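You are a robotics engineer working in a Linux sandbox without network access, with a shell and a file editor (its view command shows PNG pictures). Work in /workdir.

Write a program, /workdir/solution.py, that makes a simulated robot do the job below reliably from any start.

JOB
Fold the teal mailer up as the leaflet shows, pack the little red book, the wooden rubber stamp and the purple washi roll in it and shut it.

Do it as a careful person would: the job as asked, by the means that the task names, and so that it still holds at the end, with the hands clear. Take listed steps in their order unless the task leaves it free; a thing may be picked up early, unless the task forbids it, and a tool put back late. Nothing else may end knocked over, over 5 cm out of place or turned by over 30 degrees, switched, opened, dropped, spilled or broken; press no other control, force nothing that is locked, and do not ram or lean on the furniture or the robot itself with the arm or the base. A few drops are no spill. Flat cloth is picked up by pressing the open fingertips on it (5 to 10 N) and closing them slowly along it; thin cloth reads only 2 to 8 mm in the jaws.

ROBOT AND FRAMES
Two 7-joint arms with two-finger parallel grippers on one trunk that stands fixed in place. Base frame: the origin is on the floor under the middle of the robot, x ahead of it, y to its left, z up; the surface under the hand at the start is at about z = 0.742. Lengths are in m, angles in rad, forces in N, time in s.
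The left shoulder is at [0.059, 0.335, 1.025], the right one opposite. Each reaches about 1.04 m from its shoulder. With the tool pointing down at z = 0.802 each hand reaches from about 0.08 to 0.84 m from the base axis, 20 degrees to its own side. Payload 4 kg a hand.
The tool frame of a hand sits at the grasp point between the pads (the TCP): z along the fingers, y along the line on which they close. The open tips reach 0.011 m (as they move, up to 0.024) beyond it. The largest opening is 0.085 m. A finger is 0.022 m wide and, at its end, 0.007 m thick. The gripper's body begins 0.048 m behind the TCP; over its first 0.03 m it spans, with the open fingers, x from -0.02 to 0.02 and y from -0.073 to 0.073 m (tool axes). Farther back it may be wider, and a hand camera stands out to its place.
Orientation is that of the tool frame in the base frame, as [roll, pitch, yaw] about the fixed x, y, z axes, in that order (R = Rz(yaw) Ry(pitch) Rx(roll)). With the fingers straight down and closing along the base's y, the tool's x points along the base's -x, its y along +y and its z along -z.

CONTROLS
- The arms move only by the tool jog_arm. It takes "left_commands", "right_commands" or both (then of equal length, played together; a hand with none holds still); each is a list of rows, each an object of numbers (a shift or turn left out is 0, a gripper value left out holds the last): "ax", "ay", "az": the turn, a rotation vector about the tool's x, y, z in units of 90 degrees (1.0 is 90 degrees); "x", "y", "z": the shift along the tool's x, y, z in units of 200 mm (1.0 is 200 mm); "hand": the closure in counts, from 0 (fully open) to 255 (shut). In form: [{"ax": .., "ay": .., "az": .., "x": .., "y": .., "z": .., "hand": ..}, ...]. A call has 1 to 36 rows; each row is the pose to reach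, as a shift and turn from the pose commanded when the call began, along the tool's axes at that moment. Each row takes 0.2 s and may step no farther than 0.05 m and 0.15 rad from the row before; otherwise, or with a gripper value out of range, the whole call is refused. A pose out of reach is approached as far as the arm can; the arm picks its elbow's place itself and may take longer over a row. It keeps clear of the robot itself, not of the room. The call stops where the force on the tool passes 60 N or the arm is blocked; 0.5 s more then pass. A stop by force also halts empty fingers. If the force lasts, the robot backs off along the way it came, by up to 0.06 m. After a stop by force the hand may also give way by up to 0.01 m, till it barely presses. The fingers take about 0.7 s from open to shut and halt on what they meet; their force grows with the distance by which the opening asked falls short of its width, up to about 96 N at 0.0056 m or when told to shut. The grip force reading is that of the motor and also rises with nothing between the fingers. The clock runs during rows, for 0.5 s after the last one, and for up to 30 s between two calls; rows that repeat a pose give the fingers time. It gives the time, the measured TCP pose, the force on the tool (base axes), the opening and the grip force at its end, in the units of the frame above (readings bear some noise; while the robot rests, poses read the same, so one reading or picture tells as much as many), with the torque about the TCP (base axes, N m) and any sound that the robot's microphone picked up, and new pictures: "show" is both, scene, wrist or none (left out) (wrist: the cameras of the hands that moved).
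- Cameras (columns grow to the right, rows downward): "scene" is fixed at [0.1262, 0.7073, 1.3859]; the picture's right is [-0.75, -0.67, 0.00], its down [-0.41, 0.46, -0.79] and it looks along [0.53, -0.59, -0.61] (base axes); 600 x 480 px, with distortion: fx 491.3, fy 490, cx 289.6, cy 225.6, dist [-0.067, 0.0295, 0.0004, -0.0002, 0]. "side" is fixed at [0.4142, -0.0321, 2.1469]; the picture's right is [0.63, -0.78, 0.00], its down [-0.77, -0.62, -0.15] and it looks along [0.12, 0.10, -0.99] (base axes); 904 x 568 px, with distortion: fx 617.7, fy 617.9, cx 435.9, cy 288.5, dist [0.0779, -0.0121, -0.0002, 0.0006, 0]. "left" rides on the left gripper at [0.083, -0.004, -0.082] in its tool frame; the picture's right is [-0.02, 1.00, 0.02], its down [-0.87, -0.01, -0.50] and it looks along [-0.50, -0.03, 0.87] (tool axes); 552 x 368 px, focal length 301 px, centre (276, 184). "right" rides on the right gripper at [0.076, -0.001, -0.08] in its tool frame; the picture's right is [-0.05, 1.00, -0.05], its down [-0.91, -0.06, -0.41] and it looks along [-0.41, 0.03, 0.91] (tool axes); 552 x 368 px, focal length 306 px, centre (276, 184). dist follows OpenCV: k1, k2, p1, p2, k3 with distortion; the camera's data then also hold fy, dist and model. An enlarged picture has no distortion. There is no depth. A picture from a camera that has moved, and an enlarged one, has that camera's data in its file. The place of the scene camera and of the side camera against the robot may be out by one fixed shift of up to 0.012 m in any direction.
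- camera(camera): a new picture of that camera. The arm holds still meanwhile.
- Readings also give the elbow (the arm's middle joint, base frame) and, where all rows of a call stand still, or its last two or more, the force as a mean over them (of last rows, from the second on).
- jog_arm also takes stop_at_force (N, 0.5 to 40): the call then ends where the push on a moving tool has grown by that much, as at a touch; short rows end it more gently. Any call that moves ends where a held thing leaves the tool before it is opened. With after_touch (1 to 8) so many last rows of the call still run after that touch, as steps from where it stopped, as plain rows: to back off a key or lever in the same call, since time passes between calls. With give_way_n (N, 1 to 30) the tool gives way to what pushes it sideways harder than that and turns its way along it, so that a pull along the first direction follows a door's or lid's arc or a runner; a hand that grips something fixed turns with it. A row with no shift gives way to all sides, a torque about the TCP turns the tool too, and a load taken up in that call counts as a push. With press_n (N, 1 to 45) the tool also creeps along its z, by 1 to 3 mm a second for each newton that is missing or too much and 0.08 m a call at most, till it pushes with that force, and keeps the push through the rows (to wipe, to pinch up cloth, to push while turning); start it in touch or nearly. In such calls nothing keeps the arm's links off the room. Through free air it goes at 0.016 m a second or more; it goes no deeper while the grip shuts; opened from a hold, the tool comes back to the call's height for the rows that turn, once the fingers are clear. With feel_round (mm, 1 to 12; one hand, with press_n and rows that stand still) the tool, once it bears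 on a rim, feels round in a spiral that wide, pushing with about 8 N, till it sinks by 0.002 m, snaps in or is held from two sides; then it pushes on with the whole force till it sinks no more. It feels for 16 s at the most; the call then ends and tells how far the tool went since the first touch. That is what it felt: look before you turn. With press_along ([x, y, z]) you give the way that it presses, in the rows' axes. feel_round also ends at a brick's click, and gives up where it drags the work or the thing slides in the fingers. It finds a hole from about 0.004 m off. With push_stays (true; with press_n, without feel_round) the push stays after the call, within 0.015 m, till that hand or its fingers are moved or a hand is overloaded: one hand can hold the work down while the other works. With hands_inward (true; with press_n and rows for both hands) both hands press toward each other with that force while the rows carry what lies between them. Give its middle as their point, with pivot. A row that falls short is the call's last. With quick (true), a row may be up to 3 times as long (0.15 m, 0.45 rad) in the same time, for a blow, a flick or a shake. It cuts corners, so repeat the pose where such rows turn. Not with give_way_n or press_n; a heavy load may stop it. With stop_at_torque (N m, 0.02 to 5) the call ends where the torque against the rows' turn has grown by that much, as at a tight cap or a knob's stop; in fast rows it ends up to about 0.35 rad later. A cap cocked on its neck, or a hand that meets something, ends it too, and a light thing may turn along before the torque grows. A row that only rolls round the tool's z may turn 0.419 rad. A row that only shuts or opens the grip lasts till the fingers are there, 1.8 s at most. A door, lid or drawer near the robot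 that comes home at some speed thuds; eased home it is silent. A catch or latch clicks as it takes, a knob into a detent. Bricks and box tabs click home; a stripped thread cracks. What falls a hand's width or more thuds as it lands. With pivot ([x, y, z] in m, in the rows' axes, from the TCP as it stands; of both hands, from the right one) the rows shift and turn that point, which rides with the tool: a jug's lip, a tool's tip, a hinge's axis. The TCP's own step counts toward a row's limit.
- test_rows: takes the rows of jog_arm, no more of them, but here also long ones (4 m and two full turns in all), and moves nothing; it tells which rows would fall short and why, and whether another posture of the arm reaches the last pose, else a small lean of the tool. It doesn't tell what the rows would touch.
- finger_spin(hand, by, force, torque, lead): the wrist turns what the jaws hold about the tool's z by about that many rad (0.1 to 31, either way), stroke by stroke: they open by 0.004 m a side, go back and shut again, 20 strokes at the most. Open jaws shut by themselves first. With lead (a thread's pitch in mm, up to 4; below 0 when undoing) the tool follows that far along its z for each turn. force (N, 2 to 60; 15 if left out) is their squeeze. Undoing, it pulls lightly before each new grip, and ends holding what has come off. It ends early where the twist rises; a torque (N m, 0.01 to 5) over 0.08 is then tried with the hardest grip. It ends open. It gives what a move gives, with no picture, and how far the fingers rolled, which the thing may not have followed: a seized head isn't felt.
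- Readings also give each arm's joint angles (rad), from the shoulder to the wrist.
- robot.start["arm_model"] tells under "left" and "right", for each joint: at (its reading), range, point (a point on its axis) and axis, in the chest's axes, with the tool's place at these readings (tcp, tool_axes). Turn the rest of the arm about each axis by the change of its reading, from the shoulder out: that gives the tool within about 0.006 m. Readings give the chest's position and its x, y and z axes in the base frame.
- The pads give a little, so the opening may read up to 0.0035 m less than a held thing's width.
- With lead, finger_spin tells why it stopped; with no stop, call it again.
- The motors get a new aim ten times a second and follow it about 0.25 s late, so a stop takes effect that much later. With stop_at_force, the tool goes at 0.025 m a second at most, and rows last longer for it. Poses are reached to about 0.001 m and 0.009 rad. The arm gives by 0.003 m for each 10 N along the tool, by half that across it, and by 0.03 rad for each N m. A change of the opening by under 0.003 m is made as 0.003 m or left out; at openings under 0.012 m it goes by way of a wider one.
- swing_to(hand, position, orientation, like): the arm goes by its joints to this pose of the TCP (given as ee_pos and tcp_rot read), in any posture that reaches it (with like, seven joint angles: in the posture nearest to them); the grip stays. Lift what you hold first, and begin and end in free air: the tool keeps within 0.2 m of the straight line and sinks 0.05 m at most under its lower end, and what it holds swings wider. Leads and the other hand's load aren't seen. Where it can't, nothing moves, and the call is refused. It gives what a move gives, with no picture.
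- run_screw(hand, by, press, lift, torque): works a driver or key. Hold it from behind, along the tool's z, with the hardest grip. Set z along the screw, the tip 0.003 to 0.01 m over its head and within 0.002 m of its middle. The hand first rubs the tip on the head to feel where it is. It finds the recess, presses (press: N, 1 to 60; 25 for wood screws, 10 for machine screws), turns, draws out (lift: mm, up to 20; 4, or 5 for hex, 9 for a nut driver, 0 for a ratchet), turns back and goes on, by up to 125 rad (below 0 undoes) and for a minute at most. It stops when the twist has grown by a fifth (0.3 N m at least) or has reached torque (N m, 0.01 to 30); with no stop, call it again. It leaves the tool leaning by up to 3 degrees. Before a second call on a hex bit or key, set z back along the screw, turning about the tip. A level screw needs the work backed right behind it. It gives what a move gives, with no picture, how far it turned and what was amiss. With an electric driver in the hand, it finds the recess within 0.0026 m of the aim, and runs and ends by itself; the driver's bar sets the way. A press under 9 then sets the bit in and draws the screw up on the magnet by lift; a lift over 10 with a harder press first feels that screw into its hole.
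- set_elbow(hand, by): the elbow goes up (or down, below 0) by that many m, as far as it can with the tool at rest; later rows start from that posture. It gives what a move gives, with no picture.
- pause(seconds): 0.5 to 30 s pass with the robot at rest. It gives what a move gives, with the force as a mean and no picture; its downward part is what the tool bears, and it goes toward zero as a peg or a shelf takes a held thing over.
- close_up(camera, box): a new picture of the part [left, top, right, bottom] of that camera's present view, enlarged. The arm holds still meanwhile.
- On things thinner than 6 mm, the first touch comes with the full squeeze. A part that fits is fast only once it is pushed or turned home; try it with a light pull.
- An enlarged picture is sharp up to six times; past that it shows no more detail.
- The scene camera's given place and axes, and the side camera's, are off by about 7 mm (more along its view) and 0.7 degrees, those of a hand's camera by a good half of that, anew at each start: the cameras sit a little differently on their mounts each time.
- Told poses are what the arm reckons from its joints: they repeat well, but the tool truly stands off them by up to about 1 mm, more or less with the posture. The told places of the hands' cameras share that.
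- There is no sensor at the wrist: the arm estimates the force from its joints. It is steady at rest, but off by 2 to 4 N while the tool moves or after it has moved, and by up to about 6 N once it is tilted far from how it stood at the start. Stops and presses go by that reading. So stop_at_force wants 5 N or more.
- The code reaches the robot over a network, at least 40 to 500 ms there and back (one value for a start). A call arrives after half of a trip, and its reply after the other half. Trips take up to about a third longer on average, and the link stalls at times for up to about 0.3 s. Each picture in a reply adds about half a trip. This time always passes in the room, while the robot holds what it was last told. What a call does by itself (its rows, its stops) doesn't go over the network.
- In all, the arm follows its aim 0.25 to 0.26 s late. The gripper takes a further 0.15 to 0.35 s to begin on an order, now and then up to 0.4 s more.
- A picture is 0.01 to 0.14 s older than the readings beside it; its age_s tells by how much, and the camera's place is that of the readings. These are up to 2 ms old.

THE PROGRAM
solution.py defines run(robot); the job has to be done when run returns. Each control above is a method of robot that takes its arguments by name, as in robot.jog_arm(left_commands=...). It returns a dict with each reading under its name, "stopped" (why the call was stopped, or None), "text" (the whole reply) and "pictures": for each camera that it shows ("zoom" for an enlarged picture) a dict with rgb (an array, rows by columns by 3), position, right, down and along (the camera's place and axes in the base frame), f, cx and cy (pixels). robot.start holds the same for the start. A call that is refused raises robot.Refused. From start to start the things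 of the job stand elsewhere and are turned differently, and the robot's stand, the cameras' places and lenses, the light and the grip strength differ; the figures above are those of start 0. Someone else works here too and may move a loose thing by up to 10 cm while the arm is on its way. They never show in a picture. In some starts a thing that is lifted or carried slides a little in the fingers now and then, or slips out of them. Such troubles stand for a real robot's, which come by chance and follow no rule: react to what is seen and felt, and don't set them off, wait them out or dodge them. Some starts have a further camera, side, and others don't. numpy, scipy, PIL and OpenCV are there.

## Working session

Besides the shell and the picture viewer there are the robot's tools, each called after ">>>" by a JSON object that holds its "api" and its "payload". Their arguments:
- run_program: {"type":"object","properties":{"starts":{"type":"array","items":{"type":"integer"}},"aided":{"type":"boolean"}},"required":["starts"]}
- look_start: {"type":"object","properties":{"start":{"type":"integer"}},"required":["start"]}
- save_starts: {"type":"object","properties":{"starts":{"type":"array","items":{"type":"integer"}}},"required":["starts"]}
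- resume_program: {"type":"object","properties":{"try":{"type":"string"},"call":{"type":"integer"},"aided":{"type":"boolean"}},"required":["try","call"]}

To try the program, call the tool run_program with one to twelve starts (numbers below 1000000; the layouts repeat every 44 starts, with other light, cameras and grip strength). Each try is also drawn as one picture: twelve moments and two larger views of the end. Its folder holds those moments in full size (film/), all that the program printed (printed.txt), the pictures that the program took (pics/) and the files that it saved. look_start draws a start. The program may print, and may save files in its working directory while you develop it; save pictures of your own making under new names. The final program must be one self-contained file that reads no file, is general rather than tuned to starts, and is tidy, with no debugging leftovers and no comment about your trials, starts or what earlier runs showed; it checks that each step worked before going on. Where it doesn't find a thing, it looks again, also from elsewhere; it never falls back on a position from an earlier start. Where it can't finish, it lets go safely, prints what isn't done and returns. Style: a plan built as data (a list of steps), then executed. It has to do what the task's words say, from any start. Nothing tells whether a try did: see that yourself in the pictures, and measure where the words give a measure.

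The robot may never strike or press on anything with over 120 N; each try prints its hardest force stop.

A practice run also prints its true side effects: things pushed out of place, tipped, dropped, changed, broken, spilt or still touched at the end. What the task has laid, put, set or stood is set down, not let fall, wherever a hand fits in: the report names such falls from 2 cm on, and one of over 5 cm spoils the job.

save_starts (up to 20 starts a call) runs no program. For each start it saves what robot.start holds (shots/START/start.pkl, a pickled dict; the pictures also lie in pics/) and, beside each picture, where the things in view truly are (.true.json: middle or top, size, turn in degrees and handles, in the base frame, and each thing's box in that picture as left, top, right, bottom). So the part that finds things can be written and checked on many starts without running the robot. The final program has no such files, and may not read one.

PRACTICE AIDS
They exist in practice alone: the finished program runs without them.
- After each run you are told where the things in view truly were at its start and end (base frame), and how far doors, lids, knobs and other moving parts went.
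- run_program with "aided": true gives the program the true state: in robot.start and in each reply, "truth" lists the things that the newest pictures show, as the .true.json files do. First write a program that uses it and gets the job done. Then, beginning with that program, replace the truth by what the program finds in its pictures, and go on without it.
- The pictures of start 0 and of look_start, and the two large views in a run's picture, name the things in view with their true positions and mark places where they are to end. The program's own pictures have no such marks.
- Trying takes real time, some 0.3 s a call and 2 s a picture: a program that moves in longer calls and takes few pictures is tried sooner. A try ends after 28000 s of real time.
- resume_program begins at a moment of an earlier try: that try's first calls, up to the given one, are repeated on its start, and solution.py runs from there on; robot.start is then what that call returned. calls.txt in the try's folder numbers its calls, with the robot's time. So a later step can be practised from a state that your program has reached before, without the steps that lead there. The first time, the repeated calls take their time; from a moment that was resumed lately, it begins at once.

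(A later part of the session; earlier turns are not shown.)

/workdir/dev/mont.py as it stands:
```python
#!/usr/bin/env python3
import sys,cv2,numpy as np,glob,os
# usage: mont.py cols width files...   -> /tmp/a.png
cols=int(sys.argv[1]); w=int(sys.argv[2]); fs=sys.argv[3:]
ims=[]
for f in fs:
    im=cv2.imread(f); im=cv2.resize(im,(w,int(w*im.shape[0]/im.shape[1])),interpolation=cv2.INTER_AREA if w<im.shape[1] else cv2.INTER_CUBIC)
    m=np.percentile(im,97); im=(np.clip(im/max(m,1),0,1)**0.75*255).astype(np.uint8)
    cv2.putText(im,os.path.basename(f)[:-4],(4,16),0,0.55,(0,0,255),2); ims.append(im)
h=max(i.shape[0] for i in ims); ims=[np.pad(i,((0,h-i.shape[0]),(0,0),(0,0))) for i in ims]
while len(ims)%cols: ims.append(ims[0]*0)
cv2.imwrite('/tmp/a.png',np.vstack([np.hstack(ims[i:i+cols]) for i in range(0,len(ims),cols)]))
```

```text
truly, parts that move: teal mailer back wall turns from 90 (shut) to 0 (open) degrees: -0 at the start, -0 to 163.1 on the way, 90.8 at the end; teal mailer lid turns from 90 (shut) to 0 (open) degrees: -0 at the start, -26.4 to 91.5 on the way, 91.5 at the end; teal mailer left back ear turns from 90 (shut) to 0 (open) degrees: 0 at the start, -78.8 to 163.8 on the way, 89.5 at the end; teal mailer left lid wing turns from 90 (shut) to 0 (open) degrees: 0 at the start, 0 to 157.8 on the way, 92.1 at the end; teal mailer tuck flap turns from 90 (shut) to 0 (open) degrees: -0 at the start, -0.7 to 120.6 on the way, 88.1 at the end; teal mailer right lid wing turns from 90 (shut) to 0 (open) degrees: 0 at the start, 0 to 158.3 on the way, 92.5 at the end; teal mailer right back ear turns from 90 (shut) to 0 (open) degrees: 0 at the start, -78.8 to 162.5 on the way, 89.5 at the end; teal mailer left outer wall turns from 90 (shut) to 0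 (open) degrees: -0 at the start, -0 to 90.4 on the way, 89.6 at the end
The mailer is folded, packed and shut.

start 459: the program ran to its end; ended at 696 s after 379 calls; force stops 0; side effects: none; picture: runs/067_start459/film.png
truly, at the start (base frame, m): teal mailer middle [0.447, 0.197, 0.748], turned -101.0 degrees; little red book middle [0.518, -0.193, 0.761], turned 11.0 degrees; teal mailer inside top [0.451, 0.196, 0.749], turned -101.0 degrees; wooden rubber stamp middle [0.434, -0.196, 0.761], turned -85.0 degrees; purple washi roll middle [0.362, -0.186, 0.76], turned -4.0 degrees; order board middle [0.432, -0.212, 0.754], turned -93.0 degrees; teal mailer right inner wall middle [0.407, -0.013, 0.748], turned to 0.0 degrees (shut 90.0, open 0.0); teal mailer right outer wall middle [0.422, 0.065, 0.748], turned to -0.0 degrees (shut 90.0, open 0.0); teal mailer front wall middle [0.353, 0.215, 0.748], turned to 0.0 degrees (shut 90.0, open 0.0); teal mailer back wall middle [0.541, 0.179, 0.748], turned to -0.0 degrees (shut 90.0, open 0.0); teal mailer right front ear middle [0.332, 0.095, 0.748], turned to -0.0 degrees (shut 90.0, open 0.0); teal mailer right back ear middle [0.517, 0.06, 0.748], turned to 0.0 degrees (shut 90.0, open 0.0); teal mailer right wall top middle [0.414, 0.025, 0.748], turned to 0.0 degrees (shut 90.0, open 0.0); folded red t-shirt middle [0.634, -0.43, 0.776]; folded red t-shirt middle [0.642, -0.426, 0.756]; teal mailer right lid wing middle [0.611, 0.05, 0.748], turned to 0.0 degrees (shut 90.0, open 0.0)
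truly, at the end (base frame, m): teal mailer middle [0.498, 0.2, 0.748], turned -90.0 degrees; little red book middle [0.499, 0.244, 0.757], turned -180.0 degrees; wooden rubber stamp middle [0.474, 0.172, 0.758], turned -90.0 degrees; purple washi roll middle [0.525, 0.17, 0.757], turned 26.0 degrees; teal mailer left wall top middle [0.498, 0.296, 0.821], turned to 86.8 degrees (shut 90.0, open 0.0); teal mailer right wall top middle [0.499, 0.105, 0.821], turned to 88.7 degrees (shut 90.0, open 0.0); teal mailer left lid wing middle [0.499, 0.286, 0.791], turned to 92.3 degrees (shut 90.0, open 0.0); teal mailer lid middle [0.499, 0.2, 0.819], turned to 91.5 degrees (shut 90.0, open 0.0); teal mailer left front ear middle [0.465, 0.295, 0.783], turned to 89.5 degrees (shut 90.0, open 0.0); teal mailer right back ear middle [0.531, 0.106, 0.783], turned to 89.5 degrees (shut 90.0, open 0.0); teal mailer left inner wall middle [0.498, 0.292, 0.785], turned to 92.7 degrees (shut 90.0, open 0.0); teal mailer left outer wall middle [0.498, 0.299, 0.785], turned to 89.6 degrees (shut 90.0, open 0.0); teal mailer right outer wall middle [0.499, 0.102, 0.785], turned to 89.6 degrees (shut 90.0, open 0.0); teal mailer right lid wing middle [0.5, 0.115, 0.791], turned to 92.8 degrees (shut 90.0, open 0.0); teal mailer left back ear middle [0.53, 0.296, 0.783], turned to 89.5 degrees (shut 90.0, open 0.0); teal mailer right inner wall middle [0.499, 0.109, 0.785], turned to 90.7 degrees (shut 90.0, open 0.0)
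truly, parts that move: teal mailer right inner wall turns from 90 (shut) to 0 (open) degrees: 0 at the start, 0 to 104.4 on the way, 90.7 at the end; teal mailer right outer wall turns from 90 (shut) to 0 (open) degrees: -0 at the start, -0 to 90.3 on the way, 89.6 at the end; teal mailer front wall turns from 90 (shut) to 0 (open) degrees: 0 at the start, 0 to 161.6 on the way, 89.4 at the end; teal mailer back wall turns from 90 (shut) to 0 (open) degrees: -0 at the start, -0 to 163.3 on the way, 90.8 at the end; teal mailer right front ear turns from 90 (shut) to 0 (open) degrees: -0 at the start, -78.9 to 171.9 on the way, 89.5 at the end; teal mailer right back ear turns from 90 (shut) to 0 (open) degrees: 0 at the start, -78.8 to 162.9 on the way, 89.5 at the end; teal mailer right wall top turns from 90 (shut) to 0 (open) degrees: 0 at the start, -0.4 to 98.9 on the way, 88.7 at the end; teal mailer right lid wing turns from 90 (shut) to 0 (open) degrees: 0 at the start, 0 to 158.7 on the way, 92.8 at the end
The mailer is folded, packed and shut.

start 460: the program ran to its end; ended at 735 s after 416 calls; force stops 0; side effects: none; picture: runs/067_start460/film.png
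truly, at the start (base frame, m): teal mailer middle [0.413, 0.217, 0.748], turned -74.0 degrees; little red book middle [0.537, -0.225, 0.761], turned -95.0 degrees; teal mailer inside top [0.417, 0.218, 0.749], turned -74.0 degrees; wooden rubber stamp middle [0.46, -0.218, 0.761], turned 163.0 degrees; purple washi roll middle [0.389, -0.205, 0.761], turned 3.0 degrees; order board middle [0.46, -0.218, 0.754], turned -95.0 degrees; teal mailer back wall middle [0.505, 0.244, 0.748], turned to -0.0 degrees (shut 90.0, open 0.0); teal mailer left back ear middle [0.469, 0.36, 0.748], turned to 0.0 degrees (shut 90.0, open 0.0); teal mailer lid middle [0.595, 0.27, 0.748], turned to -0.0 degrees (shut 90.0, open 0.0); teal mailer left outer wall middle [0.375, 0.346, 0.748], turned to -0.0 degrees (shut 90.0, open 0.0); teal mailer right back ear middle [0.538, 0.127, 0.748], turned to 0.0 degrees (shut 90.0, open 0.0); teal mailer left lid wing middle [0.563, 0.38, 0.748], turned to 0.0 degrees (shut 90.0, open 0.0); teal mailer left wall top middle [0.364, 0.385, 0.748], turned to 0.0 degrees (shut 90.0, open 0.0); teal mailer front wall middle [0.322, 0.19, 0.748], turned to 0.0 degrees (shut 90.0, open 0.0); teal mailer right outer wall middle [0.451, 0.087, 0.748], turned to -0.0 degrees (shut 90.0, open 0.0); teal mailer right lid wing middle [0.627, 0.16, 0.748], turned to 0.0 degrees (shut 90.0, open 0.0)
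truly, at the end (base frame, m): teal mailer middle [0.498, 0.2, 0.748], turned -91.0 degrees; little red book middle [0.501, 0.248, 0.758], turned 177.0 degrees; teal mailer inside top [0.502, 0.2, 0.749], turned -91.0 degrees; wooden rubber stamp middle [0.475, 0.173, 0.758], turned -91.0 degrees; purple washi roll middle [0.525, 0.169, 0.758], turned 45.0 degrees; teal mailer left wall top middle [0.499, 0.295, 0.821], turned to 86.4 degrees (shut 90.0, open 0.0); teal mailer right wall top middle [0.497, 0.105, 0.821], turned to 86.8 degrees (shut 90.0, open 0.0); teal mailer left lid wing middle [0.5, 0.286, 0.791], turned to 93.0 degrees (shut 90.0, open 0.0); teal mailer lid middle [0.498, 0.2, 0.819], turned to 91.5 degrees (shut 90.0, open 0.0); teal mailer left front ear middle [0.466, 0.296, 0.783], turned to 89.5 degrees (shut 90.0, open 0.0); teal mailer left inner wall middle [0.499, 0.292, 0.785], turned to 93.0 degrees (shut 90.0, open 0.0); teal mailer left outer wall middle [0.499, 0.299, 0.785], turned to 89.6 degrees (shut 90.0, open 0.0); teal mailer right outer wall middle [0.497, 0.102, 0.785], turned to 89.6 degrees (shut 90.0, open 0.0); teal mailer left back ear middle [0.531, 0.295, 0.783], turned to 89.5 degrees (shut 90.0, open 0.0); teal mailer right lid wing middle [0.499, 0.114, 0.791], turned to 92.6 degrees (shut 90.0, open 0.0); teal mailer right inner wall middle [0.497, 0.109, 0.785], turned to 92.6 degrees (shut 90.0, open 0.0)
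truly, parts that move: teal mailer back wall turns from 90 (shut) to 0 (open) degrees: -0 at the start, -0 to 163.2 on the way, 90.8 at the end; teal mailer left back ear turns from 90 (shut) to 0 (open) degrees: 0 at the start, -78.8 to 165.7 on the way, 89.5 at the end; teal mailer lid turns from 90 (shut) to 0 (open) degrees: -0 at the start, -26.6 to 91.5 on the way, 91.5 at the end; teal mailer left outer wall turns from 90 (shut) to 0 (open) degrees: -0 at the start, -0 to 90.4 on the way, 89.6 at the end; teal mailer right back ear turns from 90 (shut) to 0 (open) degrees: 0 at the start, -78.8 to 165.1 on the way, 89.5 at the end; teal mailer left lid wing turns from 90 (shut) to 0 (open) degrees: 0 at the start, 0 to 158.7 on the way, 93 at the end; teal mailer left wall top turns from 90 (shut) to 0 (open) degrees: 0 at the start, 0 to 98.8 on the way, 86.4 at the end; teal mailer front wall turns from 90 (shut) to 0 (open) degrees: 0 at the start, 0 to 161.7 on the way, 89.4 at the end
The mailer is folded, packed and shut.

start 462: the program ran to its end; ended at 687 s after 385 calls; force stops 0; side effects: none; picture: runs/067_start462/film.png
truly, at the start (base frame, m): teal mailer middle [0.348, 0.25, 0.733], turned -80.0 degrees; little red book middle [0.513, -0.145, 0.745], turned 85.0 degrees; teal mailer inside top [0.352, 0.25, 0.734], turned -80.0 degrees; wooden rubber stamp middle [0.44, -0.14, 0.745], turned -78.0 degrees; purple washi roll middle [0.352, -0.157, 0.745], turned 4.0 degrees; teal mailer lid middle [0.535, 0.284, 0.733], turned to -0.0 degrees (shut 90.0, open 0.0); teal mailer tuck flap middle [0.623, 0.3, 0.733], turned to -0.0 degrees (shut 90.0, open 0.0); teal mailer right lid wing middle [0.555, 0.172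, 0.733], turned to 0.0 degrees (shut 90.0, open 0.0); teal mailer back wall middle [0.442, 0.267, 0.733], turned to -0.0 degrees (shut 90.0, open 0.0); teal mailer left lid wing middle [0.514, 0.396, 0.733], turned to 0.0 degrees (shut 90.0, open 0.0); order board middle [0.445, -0.131, 0.738], turned -88.0 degrees; teal mailer right back ear middle [0.463, 0.147, 0.733], turned to 0.0 degrees (shut 90.0, open 0.0); teal mailer left back ear middle [0.419, 0.386, 0.733], turned to 0.0 degrees (shut 90.0, open 0.0); folded red t-shirt middle [0.599, -0.314, 0.761]; folded red t-shirt middle [0.602, -0.306, 0.741]; teal mailer right outer wall middle [0.373, 0.117, 0.733], turned to -0.0 degrees (shut 90.0, open 0.0)
truly, at the end (base frame, m): teal mailer middle [0.501, 0.197, 0.733], turned -90.0 degrees; little red book middle [0.502, 0.248, 0.743], turned -2.0 degrees; teal mailer inside top [0.505, 0.197, 0.734], turned -90.0 degrees; wooden rubber stamp middle [0.472, 0.17, 0.743], turned -90.0 degrees; purple washi roll middle [0.525, 0.167, 0.743], turned 35.0 degrees; teal mailer left wall top middle [0.5, 0.292, 0.806], turned to 88.8 degrees (shut 90.0, open 0.0); teal mailer right wall top middle [0.502, 0.102, 0.806], turned to 87.4 degrees (shut 90.0, open 0.0); teal mailer left lid wing middle [0.502, 0.283, 0.776], turned to 92.9 degrees (shut 90.0, open 0.0); teal mailer right back ear middle [0.533, 0.102, 0.767], turned to 89.5 degrees (shut 90.0, open 0.0); teal mailer lid middle [0.501, 0.197, 0.803], turned to 91.5 degrees (shut 90.0, open 0.0); teal mailer left front ear middle [0.467, 0.292, 0.768], turned to 89.5 degrees (shut 90.0, open 0.0); teal mailer left inner wall middle [0.5, 0.289, 0.77], turned to 90.6 degrees (shut 90.0, open 0.0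); teal mailer left outer wall middle [0.5, 0.296, 0.769], turned to 89.6 degrees (shut 90.0, open 0.0); teal mailer right outer wall middle [0.502, 0.099, 0.769], turned to 89.6 degrees (shut 90.0, open 0.0); teal mailer right lid wing middle [0.503, 0.112, 0.776], turned to 94.4 degrees (shut 90.0, open 0.0); teal mailer right inner wall middle [0.501, 0.106, 0.77], turned to 92.1 degrees (shut 90.0, open 0.0)
truly, parts that move: teal mailer lid turns from 90 (shut) to 0 (open) degrees: -0 at the start, -26.5 to 91.5 on the way, 91.5 at the end; teal mailer tuck flap turns from 90 (shut) to 0 (open) degrees: -0 at the start, -0.6 to 120.8 on the way, 88.2 at the end; teal mailer right lid wing turns from 90 (shut) to 0 (open) degrees: 0 at the start, 0 to 161.5 on the way, 94.4 at the end; teal mailer back wall turns from 90 (shut) to 0 (open) degrees: -0 at the start, -0 to 163.2 on the way, 90.8 at the end; teal mailer left lid wing turns from 90 (shut) to 0 (open) degrees: 0 at the start, -0.1 to 160 on the way, 92.9 at the end; teal mailer right back ear turns from 90 (shut) to 0 (open) degrees: 0 at the start, -78.8 to 165.3 on the way, 89.5 at the end; teal mailer left back ear turns from 90 (shut) to 0 (open) degrees: 0 at the start, -78.8 to 165.3 on the way, 89.5 at the end; teal mailer right outer wall turns from 90 (shut) to 0 (open) degrees: -0 at the start, -0 to 90.4 on the way, 89.6 at the end
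The mailer is folded, packed and shut.

start 464: the program ran to its end; ended at 733 s after 391 calls; force stops 0; side effects: none; picture: runs/067_start464/film.png
truly, at the start (base frame, m): teal mailer middle [0.406, 0.229, 0.734], turned -57.0 degrees; little red book middle [0.526, -0.213, 0.748], turned 92.0 degrees; teal mailer inside top [0.41, 0.231, 0.736], turned -57.0 degrees; wooden rubber stamp middle [0.453, -0.24, 0.748], turned 51.0 degrees; purple washi roll middle [0.38, -0.222, 0.747], turned 140.0 degrees; order board middle [0.449, -0.225, 0.74], turned -88.0 degrees; teal mailer back wall middle [0.487, 0.281, 0.734], turned to -0.0 degrees (shut 90.0, open 0.0); teal mailer lid middle [0.566, 0.331, 0.734], turned to -0.0 degrees (shut 90.0, open 0.0); teal mailer right back ear middle [0.551, 0.177, 0.734], turned to 0.0 degrees (shut 90.0, open 0.0); teal mailer left back ear middle [0.42, 0.382, 0.734], turned to 0.0 degrees (shut 90.0, open 0.0); folded red t-shirt middle [0.583, -0.413, 0.762]; teal mailer right outer wall middle [0.479, 0.115, 0.734], turned to -0.0 degrees (shut 90.0, open 0.0); teal mailer right lid wing middle [0.627, 0.234, 0.734], turned to 0.0 degrees (shut 90.0, open 0.0); teal mailer left outer wall middle [0.334, 0.343, 0.734], turned to -0.0 degrees (shut 90.0, open 0.0); teal mailer left lid wing middle [0.505, 0.427, 0.734], turned to 0.0 degrees (shut 90.0, open 0.0); folded red t-shirt middle [0.589, -0.407, 0.743]
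truly, at the end (base frame, m): teal mailer middle [0.499, 0.198, 0.734], turned -90.0 degrees; little red book middle [0.497, 0.25, 0.744], turned -1.0 degrees; teal mailer inside top [0.503, 0.198, 0.736], turned -90.0 degrees; wooden rubber stamp middle [0.471, 0.173, 0.744], turned 91.0 degrees; purple washi roll middle [0.524, 0.17, 0.743], turned 170.0 degrees; teal mailer left wall top middle [0.499, 0.294, 0.807], turned to 86.0 degrees (shut 90.0, open 0.0); teal mailer right wall top middle [0.499, 0.103, 0.807], turned to 86.7 degrees (shut 90.0, open 0.0); teal mailer left lid wing middle [0.5, 0.284, 0.778], turned to 93.2 degrees (shut 90.0, open 0.0); teal mailer lid middle [0.499, 0.198, 0.805], turned to 91.5 degrees (shut 90.0, open 0.0); teal mailer left front ear middle [0.466, 0.294, 0.77], turned to 89.5 degrees (shut 90.0, open 0.0); teal mailer right back ear middle [0.531, 0.103, 0.769], turned to 89.5 degrees (shut 90.0, open 0.0); teal mailer left inner wall middle [0.499, 0.29, 0.772], turned to 93.4 degrees (shut 90.0, open 0.0); teal mailer left outer wall middle [0.499, 0.297, 0.771], turned to 89.6 degrees (shut 90.0, open 0.0); teal mailer right outer wall middle [0.499, 0.1, 0.771], turned to 89.6 degrees (shut 90.0, open 0.0); teal mailer right lid wing middle [0.5, 0.113, 0.778], turned to 92.9 degrees (shut 90.0, open 0.0); teal mailer left back ear middle [0.531, 0.294, 0.769], turned to 89.5 degrees (shut 90.0, open 0.0)
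truly, parts that move: teal mailer back wall turns from 90 (shut) to 0 (open) degrees: -0 at the start, -0 to 163.2 on the way, 90.8 at the end; teal mailer lid turns from 90 (shut) to 0 (open) degrees: -0 at the start, -26.6 to 91.5 on the way, 91.5 at the end; teal mailer right back ear turns from 90 (shut) to 0 (open) degrees: 0 at the start, -78.8 to 162.3 on the way, 89.5 at the end; teal mailer left back ear turns from 90 (shut) to 0 (open) degrees: 0 at the start, -78.8 to 166 on the way, 89.5 at the end; teal mailer right outer wall turns from 90 (shut) to 0 (open) degrees: -0 at the start, -0 to 90.4 on the way, 89.6 at the end; teal mailer right lid wing turns from 90 (shut) to 0 (open) degrees: 0 at the start, 0 to 158.7 on the way, 92.9 at the end; teal mailer left outer wall turns from 90 (shut) to 0 (open) degrees: -0 at the start, -0 to 90.4 on the way, 89.6 at the end; teal mailer left lid wing turns from 90 (shut) to 0 (open) degrees: 0 at the start, 0 to 159.1 on the way, 93.2 at the end
The mailer is folded, packed and shut.

start 466: the program ran to its end; ended at 674 s after 397 calls; force stops 0; side effects: none; picture: runs/067_start466/film.png
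truly, at the start (base frame, m): teal mailer middle [0.413, 0.16, 0.743], turned -127.0 degrees; little red book middle [0.472, -0.267, 0.755], turned -158.0 degrees; teal mailer inside top [0.416, 0.158, 0.745], turned -127.0 degrees; wooden rubber stamp middle [0.38, -0.25, 0.756], turned 30.0 degrees; purple washi roll middle [0.322, -0.217, 0.756], turned 159.0 degrees; order board middle [0.402, -0.245, 0.749], turned -97.0 degrees; folded red t-shirt middle [0.544, -0.445, 0.771]; teal mailer back wall middle [0.489, 0.103, 0.743], turned to -0.0 degrees (shut 90.0, open 0.0); teal mailer front wall middle [0.337, 0.217, 0.743], turned to 0.0 degrees (shut 90.0, open 0.0); folded red t-shirt middle [0.55, -0.439, 0.751]; teal mailer left outer wall middle [0.494, 0.268, 0.743], turned to -0.0 degrees (shut 90.0, open 0.0); teal mailer right lid wing middle [0.495, -0.045, 0.743], turned to 0.0 degrees (shut 90.0, open 0.0); teal mailer left back ear middle [0.561, 0.201, 0.743], turned to 0.0 degrees (shut 90.0, open 0.0); teal mailer right outer wall middle [0.332, 0.052, 0.743], turned to -0.0 degrees (shut 90.0, open 0.0); teal mailer left front ear middle [0.41, 0.314, 0.743], turned to -0.0 degrees (shut 90.0, open 0.0); teal mailer right back ear middle [0.415, 0.007, 0.743], turned to 0.0 degrees (shut 90.0, open 0.0)
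truly, at the end (base frame, m): teal mailer middle [0.506, 0.201, 0.743], turned -89.0 degrees; little red book middle [0.507, 0.249, 0.752], turned -1.0 degrees; teal mailer inside top [0.51, 0.201, 0.745], turned -89.0 degrees; wooden rubber stamp middle [0.479, 0.151, 0.753], turned 90.0 degrees; purple washi roll middle [0.532, 0.171, 0.753], turned -169.0 degrees; teal mailer left wall top middle [0.505, 0.296, 0.816], turned to 86.1 degrees (shut 90.0, open 0.0); teal mailer right wall top middle [0.507, 0.106, 0.816], turned to 87.5 degrees (shut 90.0, open 0.0); teal mailer left lid wing middle [0.505, 0.287, 0.79], turned to 91.9 degrees (shut 90.0, open 0.0); teal mailer lid middle [0.506, 0.201, 0.818], turned to 87.6 degrees (shut 90.0, open 0.0); teal mailer right back ear middle [0.539, 0.106, 0.778], turned to 89.5 degrees (shut 90.0, open 0.0); teal mailer left front ear middle [0.472, 0.295, 0.779], turned to 90.0 degrees (shut 90.0, open 0.0); teal mailer left inner wall middle [0.505, 0.292, 0.781], turned to 93.3 degrees (shut 90.0, open 0.0); teal mailer left outer wall middle [0.505, 0.299, 0.78], turned to 89.7 degrees (shut 90.0, open 0.0); teal mailer right lid wing middle [0.507, 0.115, 0.79], turned to 92.9 degrees (shut 90.0, open 0.0); teal mailer right outer wall middle [0.507, 0.102, 0.78], turned to 89.6 degrees (shut 90.0, open 0.0); teal mailer left back ear middle [0.537, 0.296, 0.778], turned to 89.9 degrees (shut 90.0, open 0.0)
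truly, parts that move: teal mailer back wall turns from 90 (shut) to 0 (open) degrees: -0 at the start, -0 to 158.8 on the way, 90.8 at the end; teal mailer front wall turns from 90 (shut) to 0 (open) degrees: 0 at the start, 0 to 161.7 on the way, 89.4 at the end; teal mailer left outer wall turns from 90 (shut) to 0 (open) degrees: -0 at the start, -0 to 90.4 on the way, 89.7 at the end; teal mailer right lid wing turns from 90 (shut) to 0 (open) degrees: 0 at the start, -0.1 to 159.5 on the way, 92.9 at the end; teal mailer left back ear turns from 90 (shut) to 0 (open) degrees: 0 at the start, -63 to 164.1 on the way, 89.9 at the end; teal mailer right outer wall turns from 90 (shut) to 0 (open) degrees: -0 at the start, -0 to 90.4 on the way, 89.6 at the end; teal mailer left front ear turns from 90 (shut) to 0 (open) degrees: -0 at the start, -78.9 to 170.6 on the way, 90 at the end; teal mailer right back ear turns from 90 (shut) to 0 (open) degrees: 0 at the start, -63 to 162.7 on the way, 89.5 at the end
The mailer is folded, packed and shut.

start 467: the program ran to its end; ended at 731 s after 390 calls; force stops 0; side effects: none; picture: runs/067_start467/film.png
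truly, at the start (base frame, m): teal mailer middle [0.339, 0.202, 0.742], turned -77.0 degrees; little red book middle [0.598, -0.184, 0.754], turned -82.0 degrees; teal mailer inside top [0.343, 0.203, 0.743], turned -77.0 degrees; wooden rubber stamp middle [0.486, -0.208, 0.755], turned -157.0 degrees; purple washi roll middle [0.396, -0.204, 0.755], turned -24.0 degrees; order board middle [0.498, -0.189, 0.747], turned -82.0 degrees; teal mailer back wall middle [0.432, 0.223, 0.742], turned to -0.0 degrees (shut 90.0, open 0.0); teal mailer right back ear middle [0.457, 0.104, 0.742], turned to 0.0 degrees (shut 90.0, open 0.0); teal mailer right inner wall middle [0.386, -0.007, 0.742], turned to 0.0 degrees (shut 90.0, open 0.0); teal mailer right outer wall middle [0.368, 0.07, 0.742], turned to -0.0 degrees (shut 90.0, open 0.0); teal mailer right lid wing middle [0.548, 0.132, 0.742], turned to 0.0 degrees (shut 90.0, open 0.0); teal mailer lid middle [0.523, 0.244, 0.742], turned to -0.0 degrees (shut 90.0, open 0.0); teal mailer right wall top middle [0.377, 0.031, 0.742], turned to 0.0 degrees (shut 90.0, open 0.0); folded red t-shirt middle [0.717, -0.351, 0.77]; teal mailer left back ear middle [0.404, 0.341, 0.742], turned to 0.0 degrees (shut 90.0, open 0.0); folded red t-shirt middle [0.716, -0.343, 0.75]
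truly, at the end (base frame, m): teal mailer middle [0.494, 0.198, 0.742], turned -90.0 degrees; little red book middle [0.495, 0.245, 0.751], turned 178.0 degrees; wooden rubber stamp middle [0.465, 0.172, 0.752], turned -91.0 degrees; purple washi roll middle [0.519, 0.17, 0.752], turned 10.0 degrees; teal mailer lid middle [0.494, 0.198, 0.816], turned to 88.0 degrees (shut 90.0, open 0.0); teal mailer right wall top middle [0.493, 0.103, 0.815], turned to 88.0 degrees (shut 90.0, open 0.0); teal mailer tuck flap middle [0.438, 0.199, 0.784], turned to 91.7 degrees (shut 90.0, open 0.0); teal mailer left wall top middle [0.495, 0.294, 0.815], turned to 88.6 degrees (shut 90.0, open 0.0); teal mailer right lid wing middle [0.493, 0.113, 0.789], turned to 93.0 degrees (shut 90.0, open 0.0); teal mailer front wall middle [0.435, 0.199, 0.778], turned to 89.3 degrees (shut 90.0, open 0.0); teal mailer right inner wall middle [0.493, 0.107, 0.779], turned to 91.4 degrees (shut 90.0, open 0.0); teal mailer right front ear middle [0.46, 0.104, 0.777], turned to 89.5 degrees (shut 90.0, open 0.0); teal mailer back wall middle [0.552, 0.198, 0.778], turned to 91.0 degrees (shut 90.0, open 0.0); teal mailer right outer wall middle [0.493, 0.1, 0.779], turned to 89.6 degrees (shut 90.0, open 0.0); teal mailer left lid wing middle [0.495, 0.284, 0.789], turned to 93.2 degrees (shut 90.0, open 0.0); teal mailer right back ear middle [0.525, 0.103, 0.776], turned to 89.5 degrees (shut 90.0, open 0.0)
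truly, parts that move: teal mailer back wall turns from 90 (shut) to 0 (open) degrees: -0 at the start, -0 to 163.2 on the way, 91 at the end; teal mailer right back ear turns from 90 (shut) to 0 (open) degrees: 0 at the start, -78.8 to 164.1 on the way, 89.5 at the end; teal mailer right inner wall turns from 90 (shut) to 0 (open) degrees: 0 at the start, 0 to 110.5 on the way, 91.4 at the end; teal mailer right outer wall turns from 90 (shut) to 0 (open) degrees: -0 at the start, -0 to 90.4 on the way, 89.6 at the end; teal mailer right lid wing turns from 90 (shut) to 0 (open) degrees: 0 at the start, 0 to 159.2 on the way, 93 at the end; teal mailer lid turns from 90 (shut) to 0 (open) degrees: -0 at the start, -26.6 to 88 on the way, 88 at the end; teal mailer right wall top turns from 90 (shut) to 0 (open) degrees: 0 at the start, -0.2 to 99 on the way, 88 at the end; teal mailer left back ear turns from 90 (shut) to 0 (open) degrees: 0 at the start, -78.8 to 165.6 on the way, 89.5 at the end
Could not tuck the flap in: the flap panel stands at 80 degrees.
Not done: tuck the flap in; press the lid home.

start 468: the program ran to its end; ended at 680 s after 382 calls; force stops 0; side effects: none; picture: runs/067_start468/film.png
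truly, at the start (base frame, m): teal mailer middle [0.508, 0.346, 0.751], turned -78.0 degrees; little red book middle [0.57, -0.074, 0.763], turned 138.0 degrees; teal mailer inside top [0.512, 0.347, 0.752], turned -78.0 degrees; wooden rubber stamp middle [0.479, -0.096, 0.764], turned 123.0 degrees; purple washi roll middle [0.395, -0.086, 0.764], turned -5.0 degrees; order board middle [0.485, -0.075, 0.757], turned -89.0 degrees; teal mailer left outer wall middle [0.48, 0.478, 0.751], turned to -0.0 degrees (shut 90.0, open 0.0); teal mailer left back ear middle [0.575, 0.485, 0.751], turned to 0.0 degrees (shut 90.0, open 0.0); teal mailer left wall top middle [0.472, 0.517, 0.751], turned to 0.0 degrees (shut 90.0, open 0.0); teal mailer back wall middle [0.602, 0.366, 0.751], turned to -0.0 degrees (shut 90.0, open 0.0); teal mailer left front ear middle [0.391, 0.446, 0.751], turned to -0.0 degrees (shut 90.0, open 0.0); teal mailer left inner wall middle [0.464, 0.556, 0.751], turned to 0.0 degrees (shut 90.0, open 0.0); teal mailer front wall middle [0.415, 0.327, 0.751], turned to 0.0 degrees (shut 90.0, open 0.0); teal mailer left lid wing middle [0.67, 0.497, 0.751], turned to 0.0 degrees (shut 90.0, open 0.0); teal mailer lid middle [0.694, 0.386, 0.751], turned to -0.0 degrees (shut 90.0, open 0.0); teal mailer right back ear middle [0.625, 0.247, 0.751], turned to 0.0 degrees (shut 90.0, open 0.0)
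truly, at the end (base frame, m): teal mailer middle [0.496, 0.21, 0.751], turned -90.0 degrees; teal mailer inside top [0.5, 0.21, 0.752], turned -90.0 degrees; wooden rubber stamp middle [0.468, 0.182, 0.761], turned -90.0 degrees; purple washi roll middle [0.521, 0.182, 0.76], turned 24.0 degrees; teal mailer left wall top middle [0.496, 0.305, 0.824], turned to 87.9 degrees (shut 90.0, open 0.0); teal mailer right wall top middle [0.496, 0.115, 0.824], turned to 86.9 degrees (shut 90.0, open 0.0); teal mailer left lid wing middle [0.497, 0.296, 0.794], turned to 92.1 degrees (shut 90.0, open 0.0); teal mailer right back ear middle [0.528, 0.115, 0.786], turned to 89.5 degrees (shut 90.0, open 0.0); teal mailer lid middle [0.496, 0.21, 0.822], turned to 91.5 degrees (shut 90.0, open 0.0); teal mailer left front ear middle [0.463, 0.305, 0.786], turned to 89.5 degrees (shut 90.0, open 0.0); teal mailer left inner wall middle [0.496, 0.301, 0.788], turned to 91.5 degrees (shut 90.0, open 0.0); teal mailer left outer wall middle [0.496, 0.309, 0.788], turned to 89.6 degrees (shut 90.0, open 0.0); teal mailer right outer wall middle [0.496, 0.112, 0.788], turned to 89.6 degrees (shut 90.0, open 0.0); teal mailer right lid wing middle [0.498, 0.125, 0.794], turned to 93.8 degrees (shut 90.0, open 0.0); teal mailer right inner wall middle [0.496, 0.119, 0.788], turned to 92.5 degrees (shut 90.0, open 0.0); teal mailer left back ear middle [0.528, 0.305, 0.786], turned to 89.5 degrees (shut 90.0, open 0.0)
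truly, parts that move: teal mailer left outer wall turns from 90 (shut) to 0 (open) degrees: -0 at the start, -0 to 90.4 on the way, 89.6 at the end; teal mailer left back ear turns from 90 (shut) to 0 (open) degrees: 0 at the start, -78.8 to 165.2 on the way, 89.5 at the end; teal mailer left wall top turns from 90 (shut) to 0 (open) degrees: 0 at the start, 0 to 99.1 on the way, 87.9 at the end; teal mailer back wall turns from 90 (shut) to 0 (open) degrees: -0 at the start, -0 to 163.1 on the way, 90.8 at the end; teal mailer left front ear turns from 90 (shut) to 0 (open) degrees: -0 at the start, -78.9 to 172 on the way, 89.5 at the end; teal mailer left inner wall turns from 90 (shut) to 0 (open) degrees: 0 at the start, 0 to 106.2 on the way, 91.5 at the end; teal mailer front wall turns from 90 (shut) to 0 (open) degrees: 0 at the start, 0 to 161.6 on the way, 89.4 at the end; teal mailer left lid wing turns from 90 (shut) to 0 (open) degrees: 0 at the start, 0 to 157.5 on the way, 92.1 at the end
The mailer is folded, packed and shut.

start 471: the program ran to its end; ended at 775 s after 380 calls; force stops 0; side effects: none; picture: runs/067_start471/film.png
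truly, at the start (base frame, m): teal mailer middle [0.409, 0.224, 0.746], turned -84.0 degrees; little red book middle [0.599, -0.098, 0.759], turned 100.0 degrees; teal mailer inside top [0.413, 0.225, 0.747], turned -84.0 degrees; wooden rubber stamp middle [0.537, -0.132, 0.759], turned 103.0 degrees; purple washi roll middle [0.455, -0.096, 0.759], turned -22.0 degrees; teal mailer back wall middle [0.504, 0.234, 0.746], turned to -0.0 degrees (shut 90.0, open 0.0); teal mailer lid middle [0.597, 0.244, 0.746], turned to -0.0 degrees (shut 90.0, open 0.0); teal mailer right back ear middle [0.515, 0.113, 0.746], turned to 0.0 degrees (shut 90.0, open 0.0); teal mailer left back ear middle [0.49, 0.355, 0.746], turned to 0.0 degrees (shut 90.0, open 0.0); teal mailer right lid wing middle [0.609, 0.13, 0.746], turned to 0.0 degrees (shut 90.0, open 0.0); teal mailer right outer wall middle [0.423, 0.09, 0.746], turned to -0.0 degrees (shut 90.0, open 0.0); teal mailer left lid wing middle [0.585, 0.358, 0.746], turned to 0.0 degrees (shut 90.0, open 0.0); teal mailer left outer wall middle [0.395, 0.359, 0.746], turned to -0.0 degrees (shut 90.0, open 0.0); order board middle [0.532, -0.109, 0.752], turned -86.0 degrees; teal mailer front wall middle [0.314, 0.214, 0.746], turned to -0.0 degrees (shut 90.0, open 0.0); teal mailer right inner wall middle [0.431, 0.011, 0.746], turned to 0.0 degrees (shut 90.0, open 0.0)
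truly, at the end (base frame, m): teal mailer middle [0.501, 0.203, 0.746], turned -91.0 degrees; little red book middle [0.502, 0.247, 0.755], turned -3.0 degrees; teal mailer inside top [0.505, 0.203, 0.747], turned -91.0 degrees; wooden rubber stamp middle [0.472, 0.176, 0.756], turned 89.0 degrees; purple washi roll middle [0.524, 0.172, 0.755], turned 7.0 degrees; teal mailer left wall top middle [0.503, 0.298, 0.819], turned to 87.4 degrees (shut 90.0, open 0.0); teal mailer right wall top middle [0.499, 0.107, 0.819], turned to 87.3 degrees (shut 90.0, open 0.0); teal mailer left lid wing middle [0.504, 0.287, 0.789], turned to 94.8 degrees (shut 90.0, open 0.0); teal mailer lid middle [0.501, 0.203, 0.816], turned to 91.5 degrees (shut 90.0, open 0.0); teal mailer left front ear middle [0.47, 0.298, 0.781], turned to 89.5 degrees (shut 90.0, open 0.0); teal mailer right back ear middle [0.531, 0.107, 0.781], turned to 89.5 degrees (shut 90.0, open 0.0); teal mailer left inner wall middle [0.503, 0.294, 0.783], turned to 92.0 degrees (shut 90.0, open 0.0); teal mailer left outer wall middle [0.503, 0.301, 0.783], turned to 89.6 degrees (shut 90.0, open 0.0); teal mailer right outer wall middle [0.499, 0.104, 0.783], turned to 89.6 degrees (shut 90.0, open 0.0); teal mailer right lid wing middle [0.501, 0.116, 0.789], turned to 91.8 degrees (shut 90.0, open 0.0); teal mailer left back ear middle [0.535, 0.297, 0.781], turned to 89.5 degrees (shut 90.0, open 0.0)
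truly, parts that move: teal mailer back wall turns from 90 (shut) to 0 (open) degrees: -0 at the start, -0 to 163.1 on the way, 90.8 at the end; teal mailer lid turns from 90 (shut) to 0 (open) degrees: -0 at the start, -26.4 to 91.5 on the way, 91.5 at the end; teal mailer right back ear turns from 90 (shut) to 0 (open) degrees: 0 at the start, -78.8 to 163.4 on the way, 89.5 at the end; teal mailer left back ear turns from 90 (shut) to 0 (open) degrees: 0 at the start, -78.8 to 166.8 on the way, 89.5 at the end; teal mailer right lid wing turns from 90 (shut) to 0 (open) degrees: 0 at the start, 0 to 157.1 on the way, 91.8 at the end; teal mailer right outer wall turns from 90 (shut) to 0 (open) degrees: -0 at the start, -0 to 90.4 on the way, 89.6 at the end; teal mailer left lid wing turns from 90 (shut) to 0 (open) degrees: 0 at the start, 0 to 161.8 on the way, 94.8 at the end; teal mailer left outer wall turns from 90 (shut) to 0 (open) degrees: -0 at the start, -0 to 90.4 on the way, 89.6 at the end
The mailer is folded, packed and shut.

start 489: the program ran to its end; ended at 670 s after 387 calls; force stops 0; side effects: none; picture: runs/067_start489/film.png
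truly, at the start (base frame, m): teal mailer middle [0.394, 0.298, 0.747], turned -110.0 degrees; little red book middle [0.528, -0.17, 0.759], turned 85.0 degrees; teal mailer inside top [0.398, 0.297, 0.748], turned -110.0 degrees; wooden rubber stamp middle [0.442, -0.129, 0.76], turned 106.0 degrees; purple washi roll middle [0.344, -0.139, 0.759], turned 135.0 degrees; order board middle [0.445, -0.152, 0.752], turned -93.0 degrees; teal mailer back wall middle [0.484, 0.265, 0.747], turned to -0.0 degrees (shut 90.0, open 0.0); teal mailer left back ear middle [0.524, 0.38, 0.747], turned to 0.0 degrees (shut 90.0, open 0.0); teal mailer left outer wall middle [0.44, 0.425, 0.747], turned to -0.0 degrees (shut 90.0, open 0.0); teal mailer lid middle [0.572, 0.233, 0.747], turned to -0.0 degrees (shut 90.0, open 0.0); teal mailer right lid wing middle [0.532, 0.126, 0.747], turned to 0.0 degrees (shut 90.0, open 0.0); teal mailer right inner wall middle [0.32, 0.097, 0.747], turned to 0.0 degrees (shut 90.0, open 0.0); teal mailer right back ear middle [0.441, 0.152, 0.747], turned to 0.0 degrees (shut 90.0, open 0.0); teal mailer front wall middle [0.304, 0.331, 0.747], turned to 0.0 degrees (shut 90.0, open 0.0); teal mailer left lid wing middle [0.611, 0.34, 0.747], turned to 0.0 degrees (shut 90.0, open 0.0); teal mailer right outer wall middle [0.348, 0.171, 0.747], turned to -0.0 degrees (shut 90.0, open 0.0)
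truly, at the end (base frame, m): teal mailer middle [0.527, 0.204, 0.747], turned -96.0 degrees; teal mailer inside top [0.531, 0.203, 0.748], turned -96.0 degrees; purple washi roll middle [0.553, 0.171, 0.756], turned 160.0 degrees; teal mailer left wall top middle [0.537, 0.298, 0.82], turned to 87.5 degrees (shut 90.0, open 0.0); teal mailer right wall top middle [0.518, 0.109, 0.82], turned to 84.8 degrees (shut 90.0, open 0.0); teal mailer left lid wing middle [0.538, 0.289, 0.79], turned to 91.7 degrees (shut 90.0, open 0.0); teal mailer lid middle [0.528, 0.204, 0.818], turned to 91.4 degrees (shut 90.0, open 0.0); teal mailer left front ear middle [0.504, 0.302, 0.782], turned to 89.5 degrees (shut 90.0, open 0.0); teal mailer right back ear middle [0.549, 0.106, 0.782], turned to 89.5 degrees (shut 90.0, open 0.0); teal mailer left inner wall middle [0.537, 0.295, 0.784], turned to 91.9 degrees (shut 90.0, open 0.0); teal mailer left outer wall middle [0.538, 0.302, 0.784], turned to 89.6 degrees (shut 90.0, open 0.0); teal mailer right outer wall middle [0.517, 0.106, 0.784], turned to 89.6 degrees (shut 90.0, open 0.0); teal mailer left back ear middle [0.569, 0.295, 0.782], turned to 89.5 degrees (shut 90.0, open 0.0); teal mailer right lid wing middle [0.52, 0.119, 0.79], turned to 93.6 degrees (shut 90.0, open 0.0); teal mailer right inner wall middle [0.518, 0.113, 0.785], turned to 94.6 degrees (shut 90.0, open 0.0); teal mailer front wall middle [0.468, 0.21, 0.783], turned to 89.4 degrees (shut 90.0, open 0.0)
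truly, parts that move: teal mailer back wall turns from 90 (shut) to 0 (open) degrees: -0 at the start, -0 to 163.1 on the way, 90.9 at the end; teal mailer left back ear turns from 90 (shut) to 0 (open) degrees: 0 at the start, -78.8 to 166.1 on the way, 89.5 at the end; teal mailer left outer wall turns from 90 (shut) to 0 (open) degrees: -0 at the start, -0 to 90.4 on the way, 89.6 at the end; teal mailer lid turns from 90 (shut) to 0 (open) degrees: -0 at the start, -26.3 to 91.5 on the way, 91.4 at the end; teal mailer right lid wing turns from 90 (shut) to 0 (open) degrees: 0 at the start, 0 to 160.3 on the way, 93.6 at the end; teal mailer right inner wall turns from 90 (shut) to 0 (open) degrees: 0 at the start, 0 to 111 on the way, 94.6 at the end; teal mailer right back ear turns from 90 (shut) to 0 (open) degrees: 0 at the start, -78.8 to 163 on the way, 89.5 at the end; teal mailer front wall turns from 90 (shut) to 0 (open) degrees: 0 at the start, 0 to 161.4 on the way, 89.4 at the end
The mailer is folded, packed and shut.
```

```bash
cd /workdir && f=""; for n in 467 466 489; do f="$f $(ls runs/067_start$n/pics/*.png | tail -3)"; done; python3 dev/mont.py 3 520 $f; cp /tmp/a.png /tmp/b.png; f=""; for n in 468 489; do f="$f $(ls runs/067_start$n/pics/*zoom.png | tail -10 | head -8)"; done; python3 dev/mont.py 4 400 $f
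```

```text
(no output)
```

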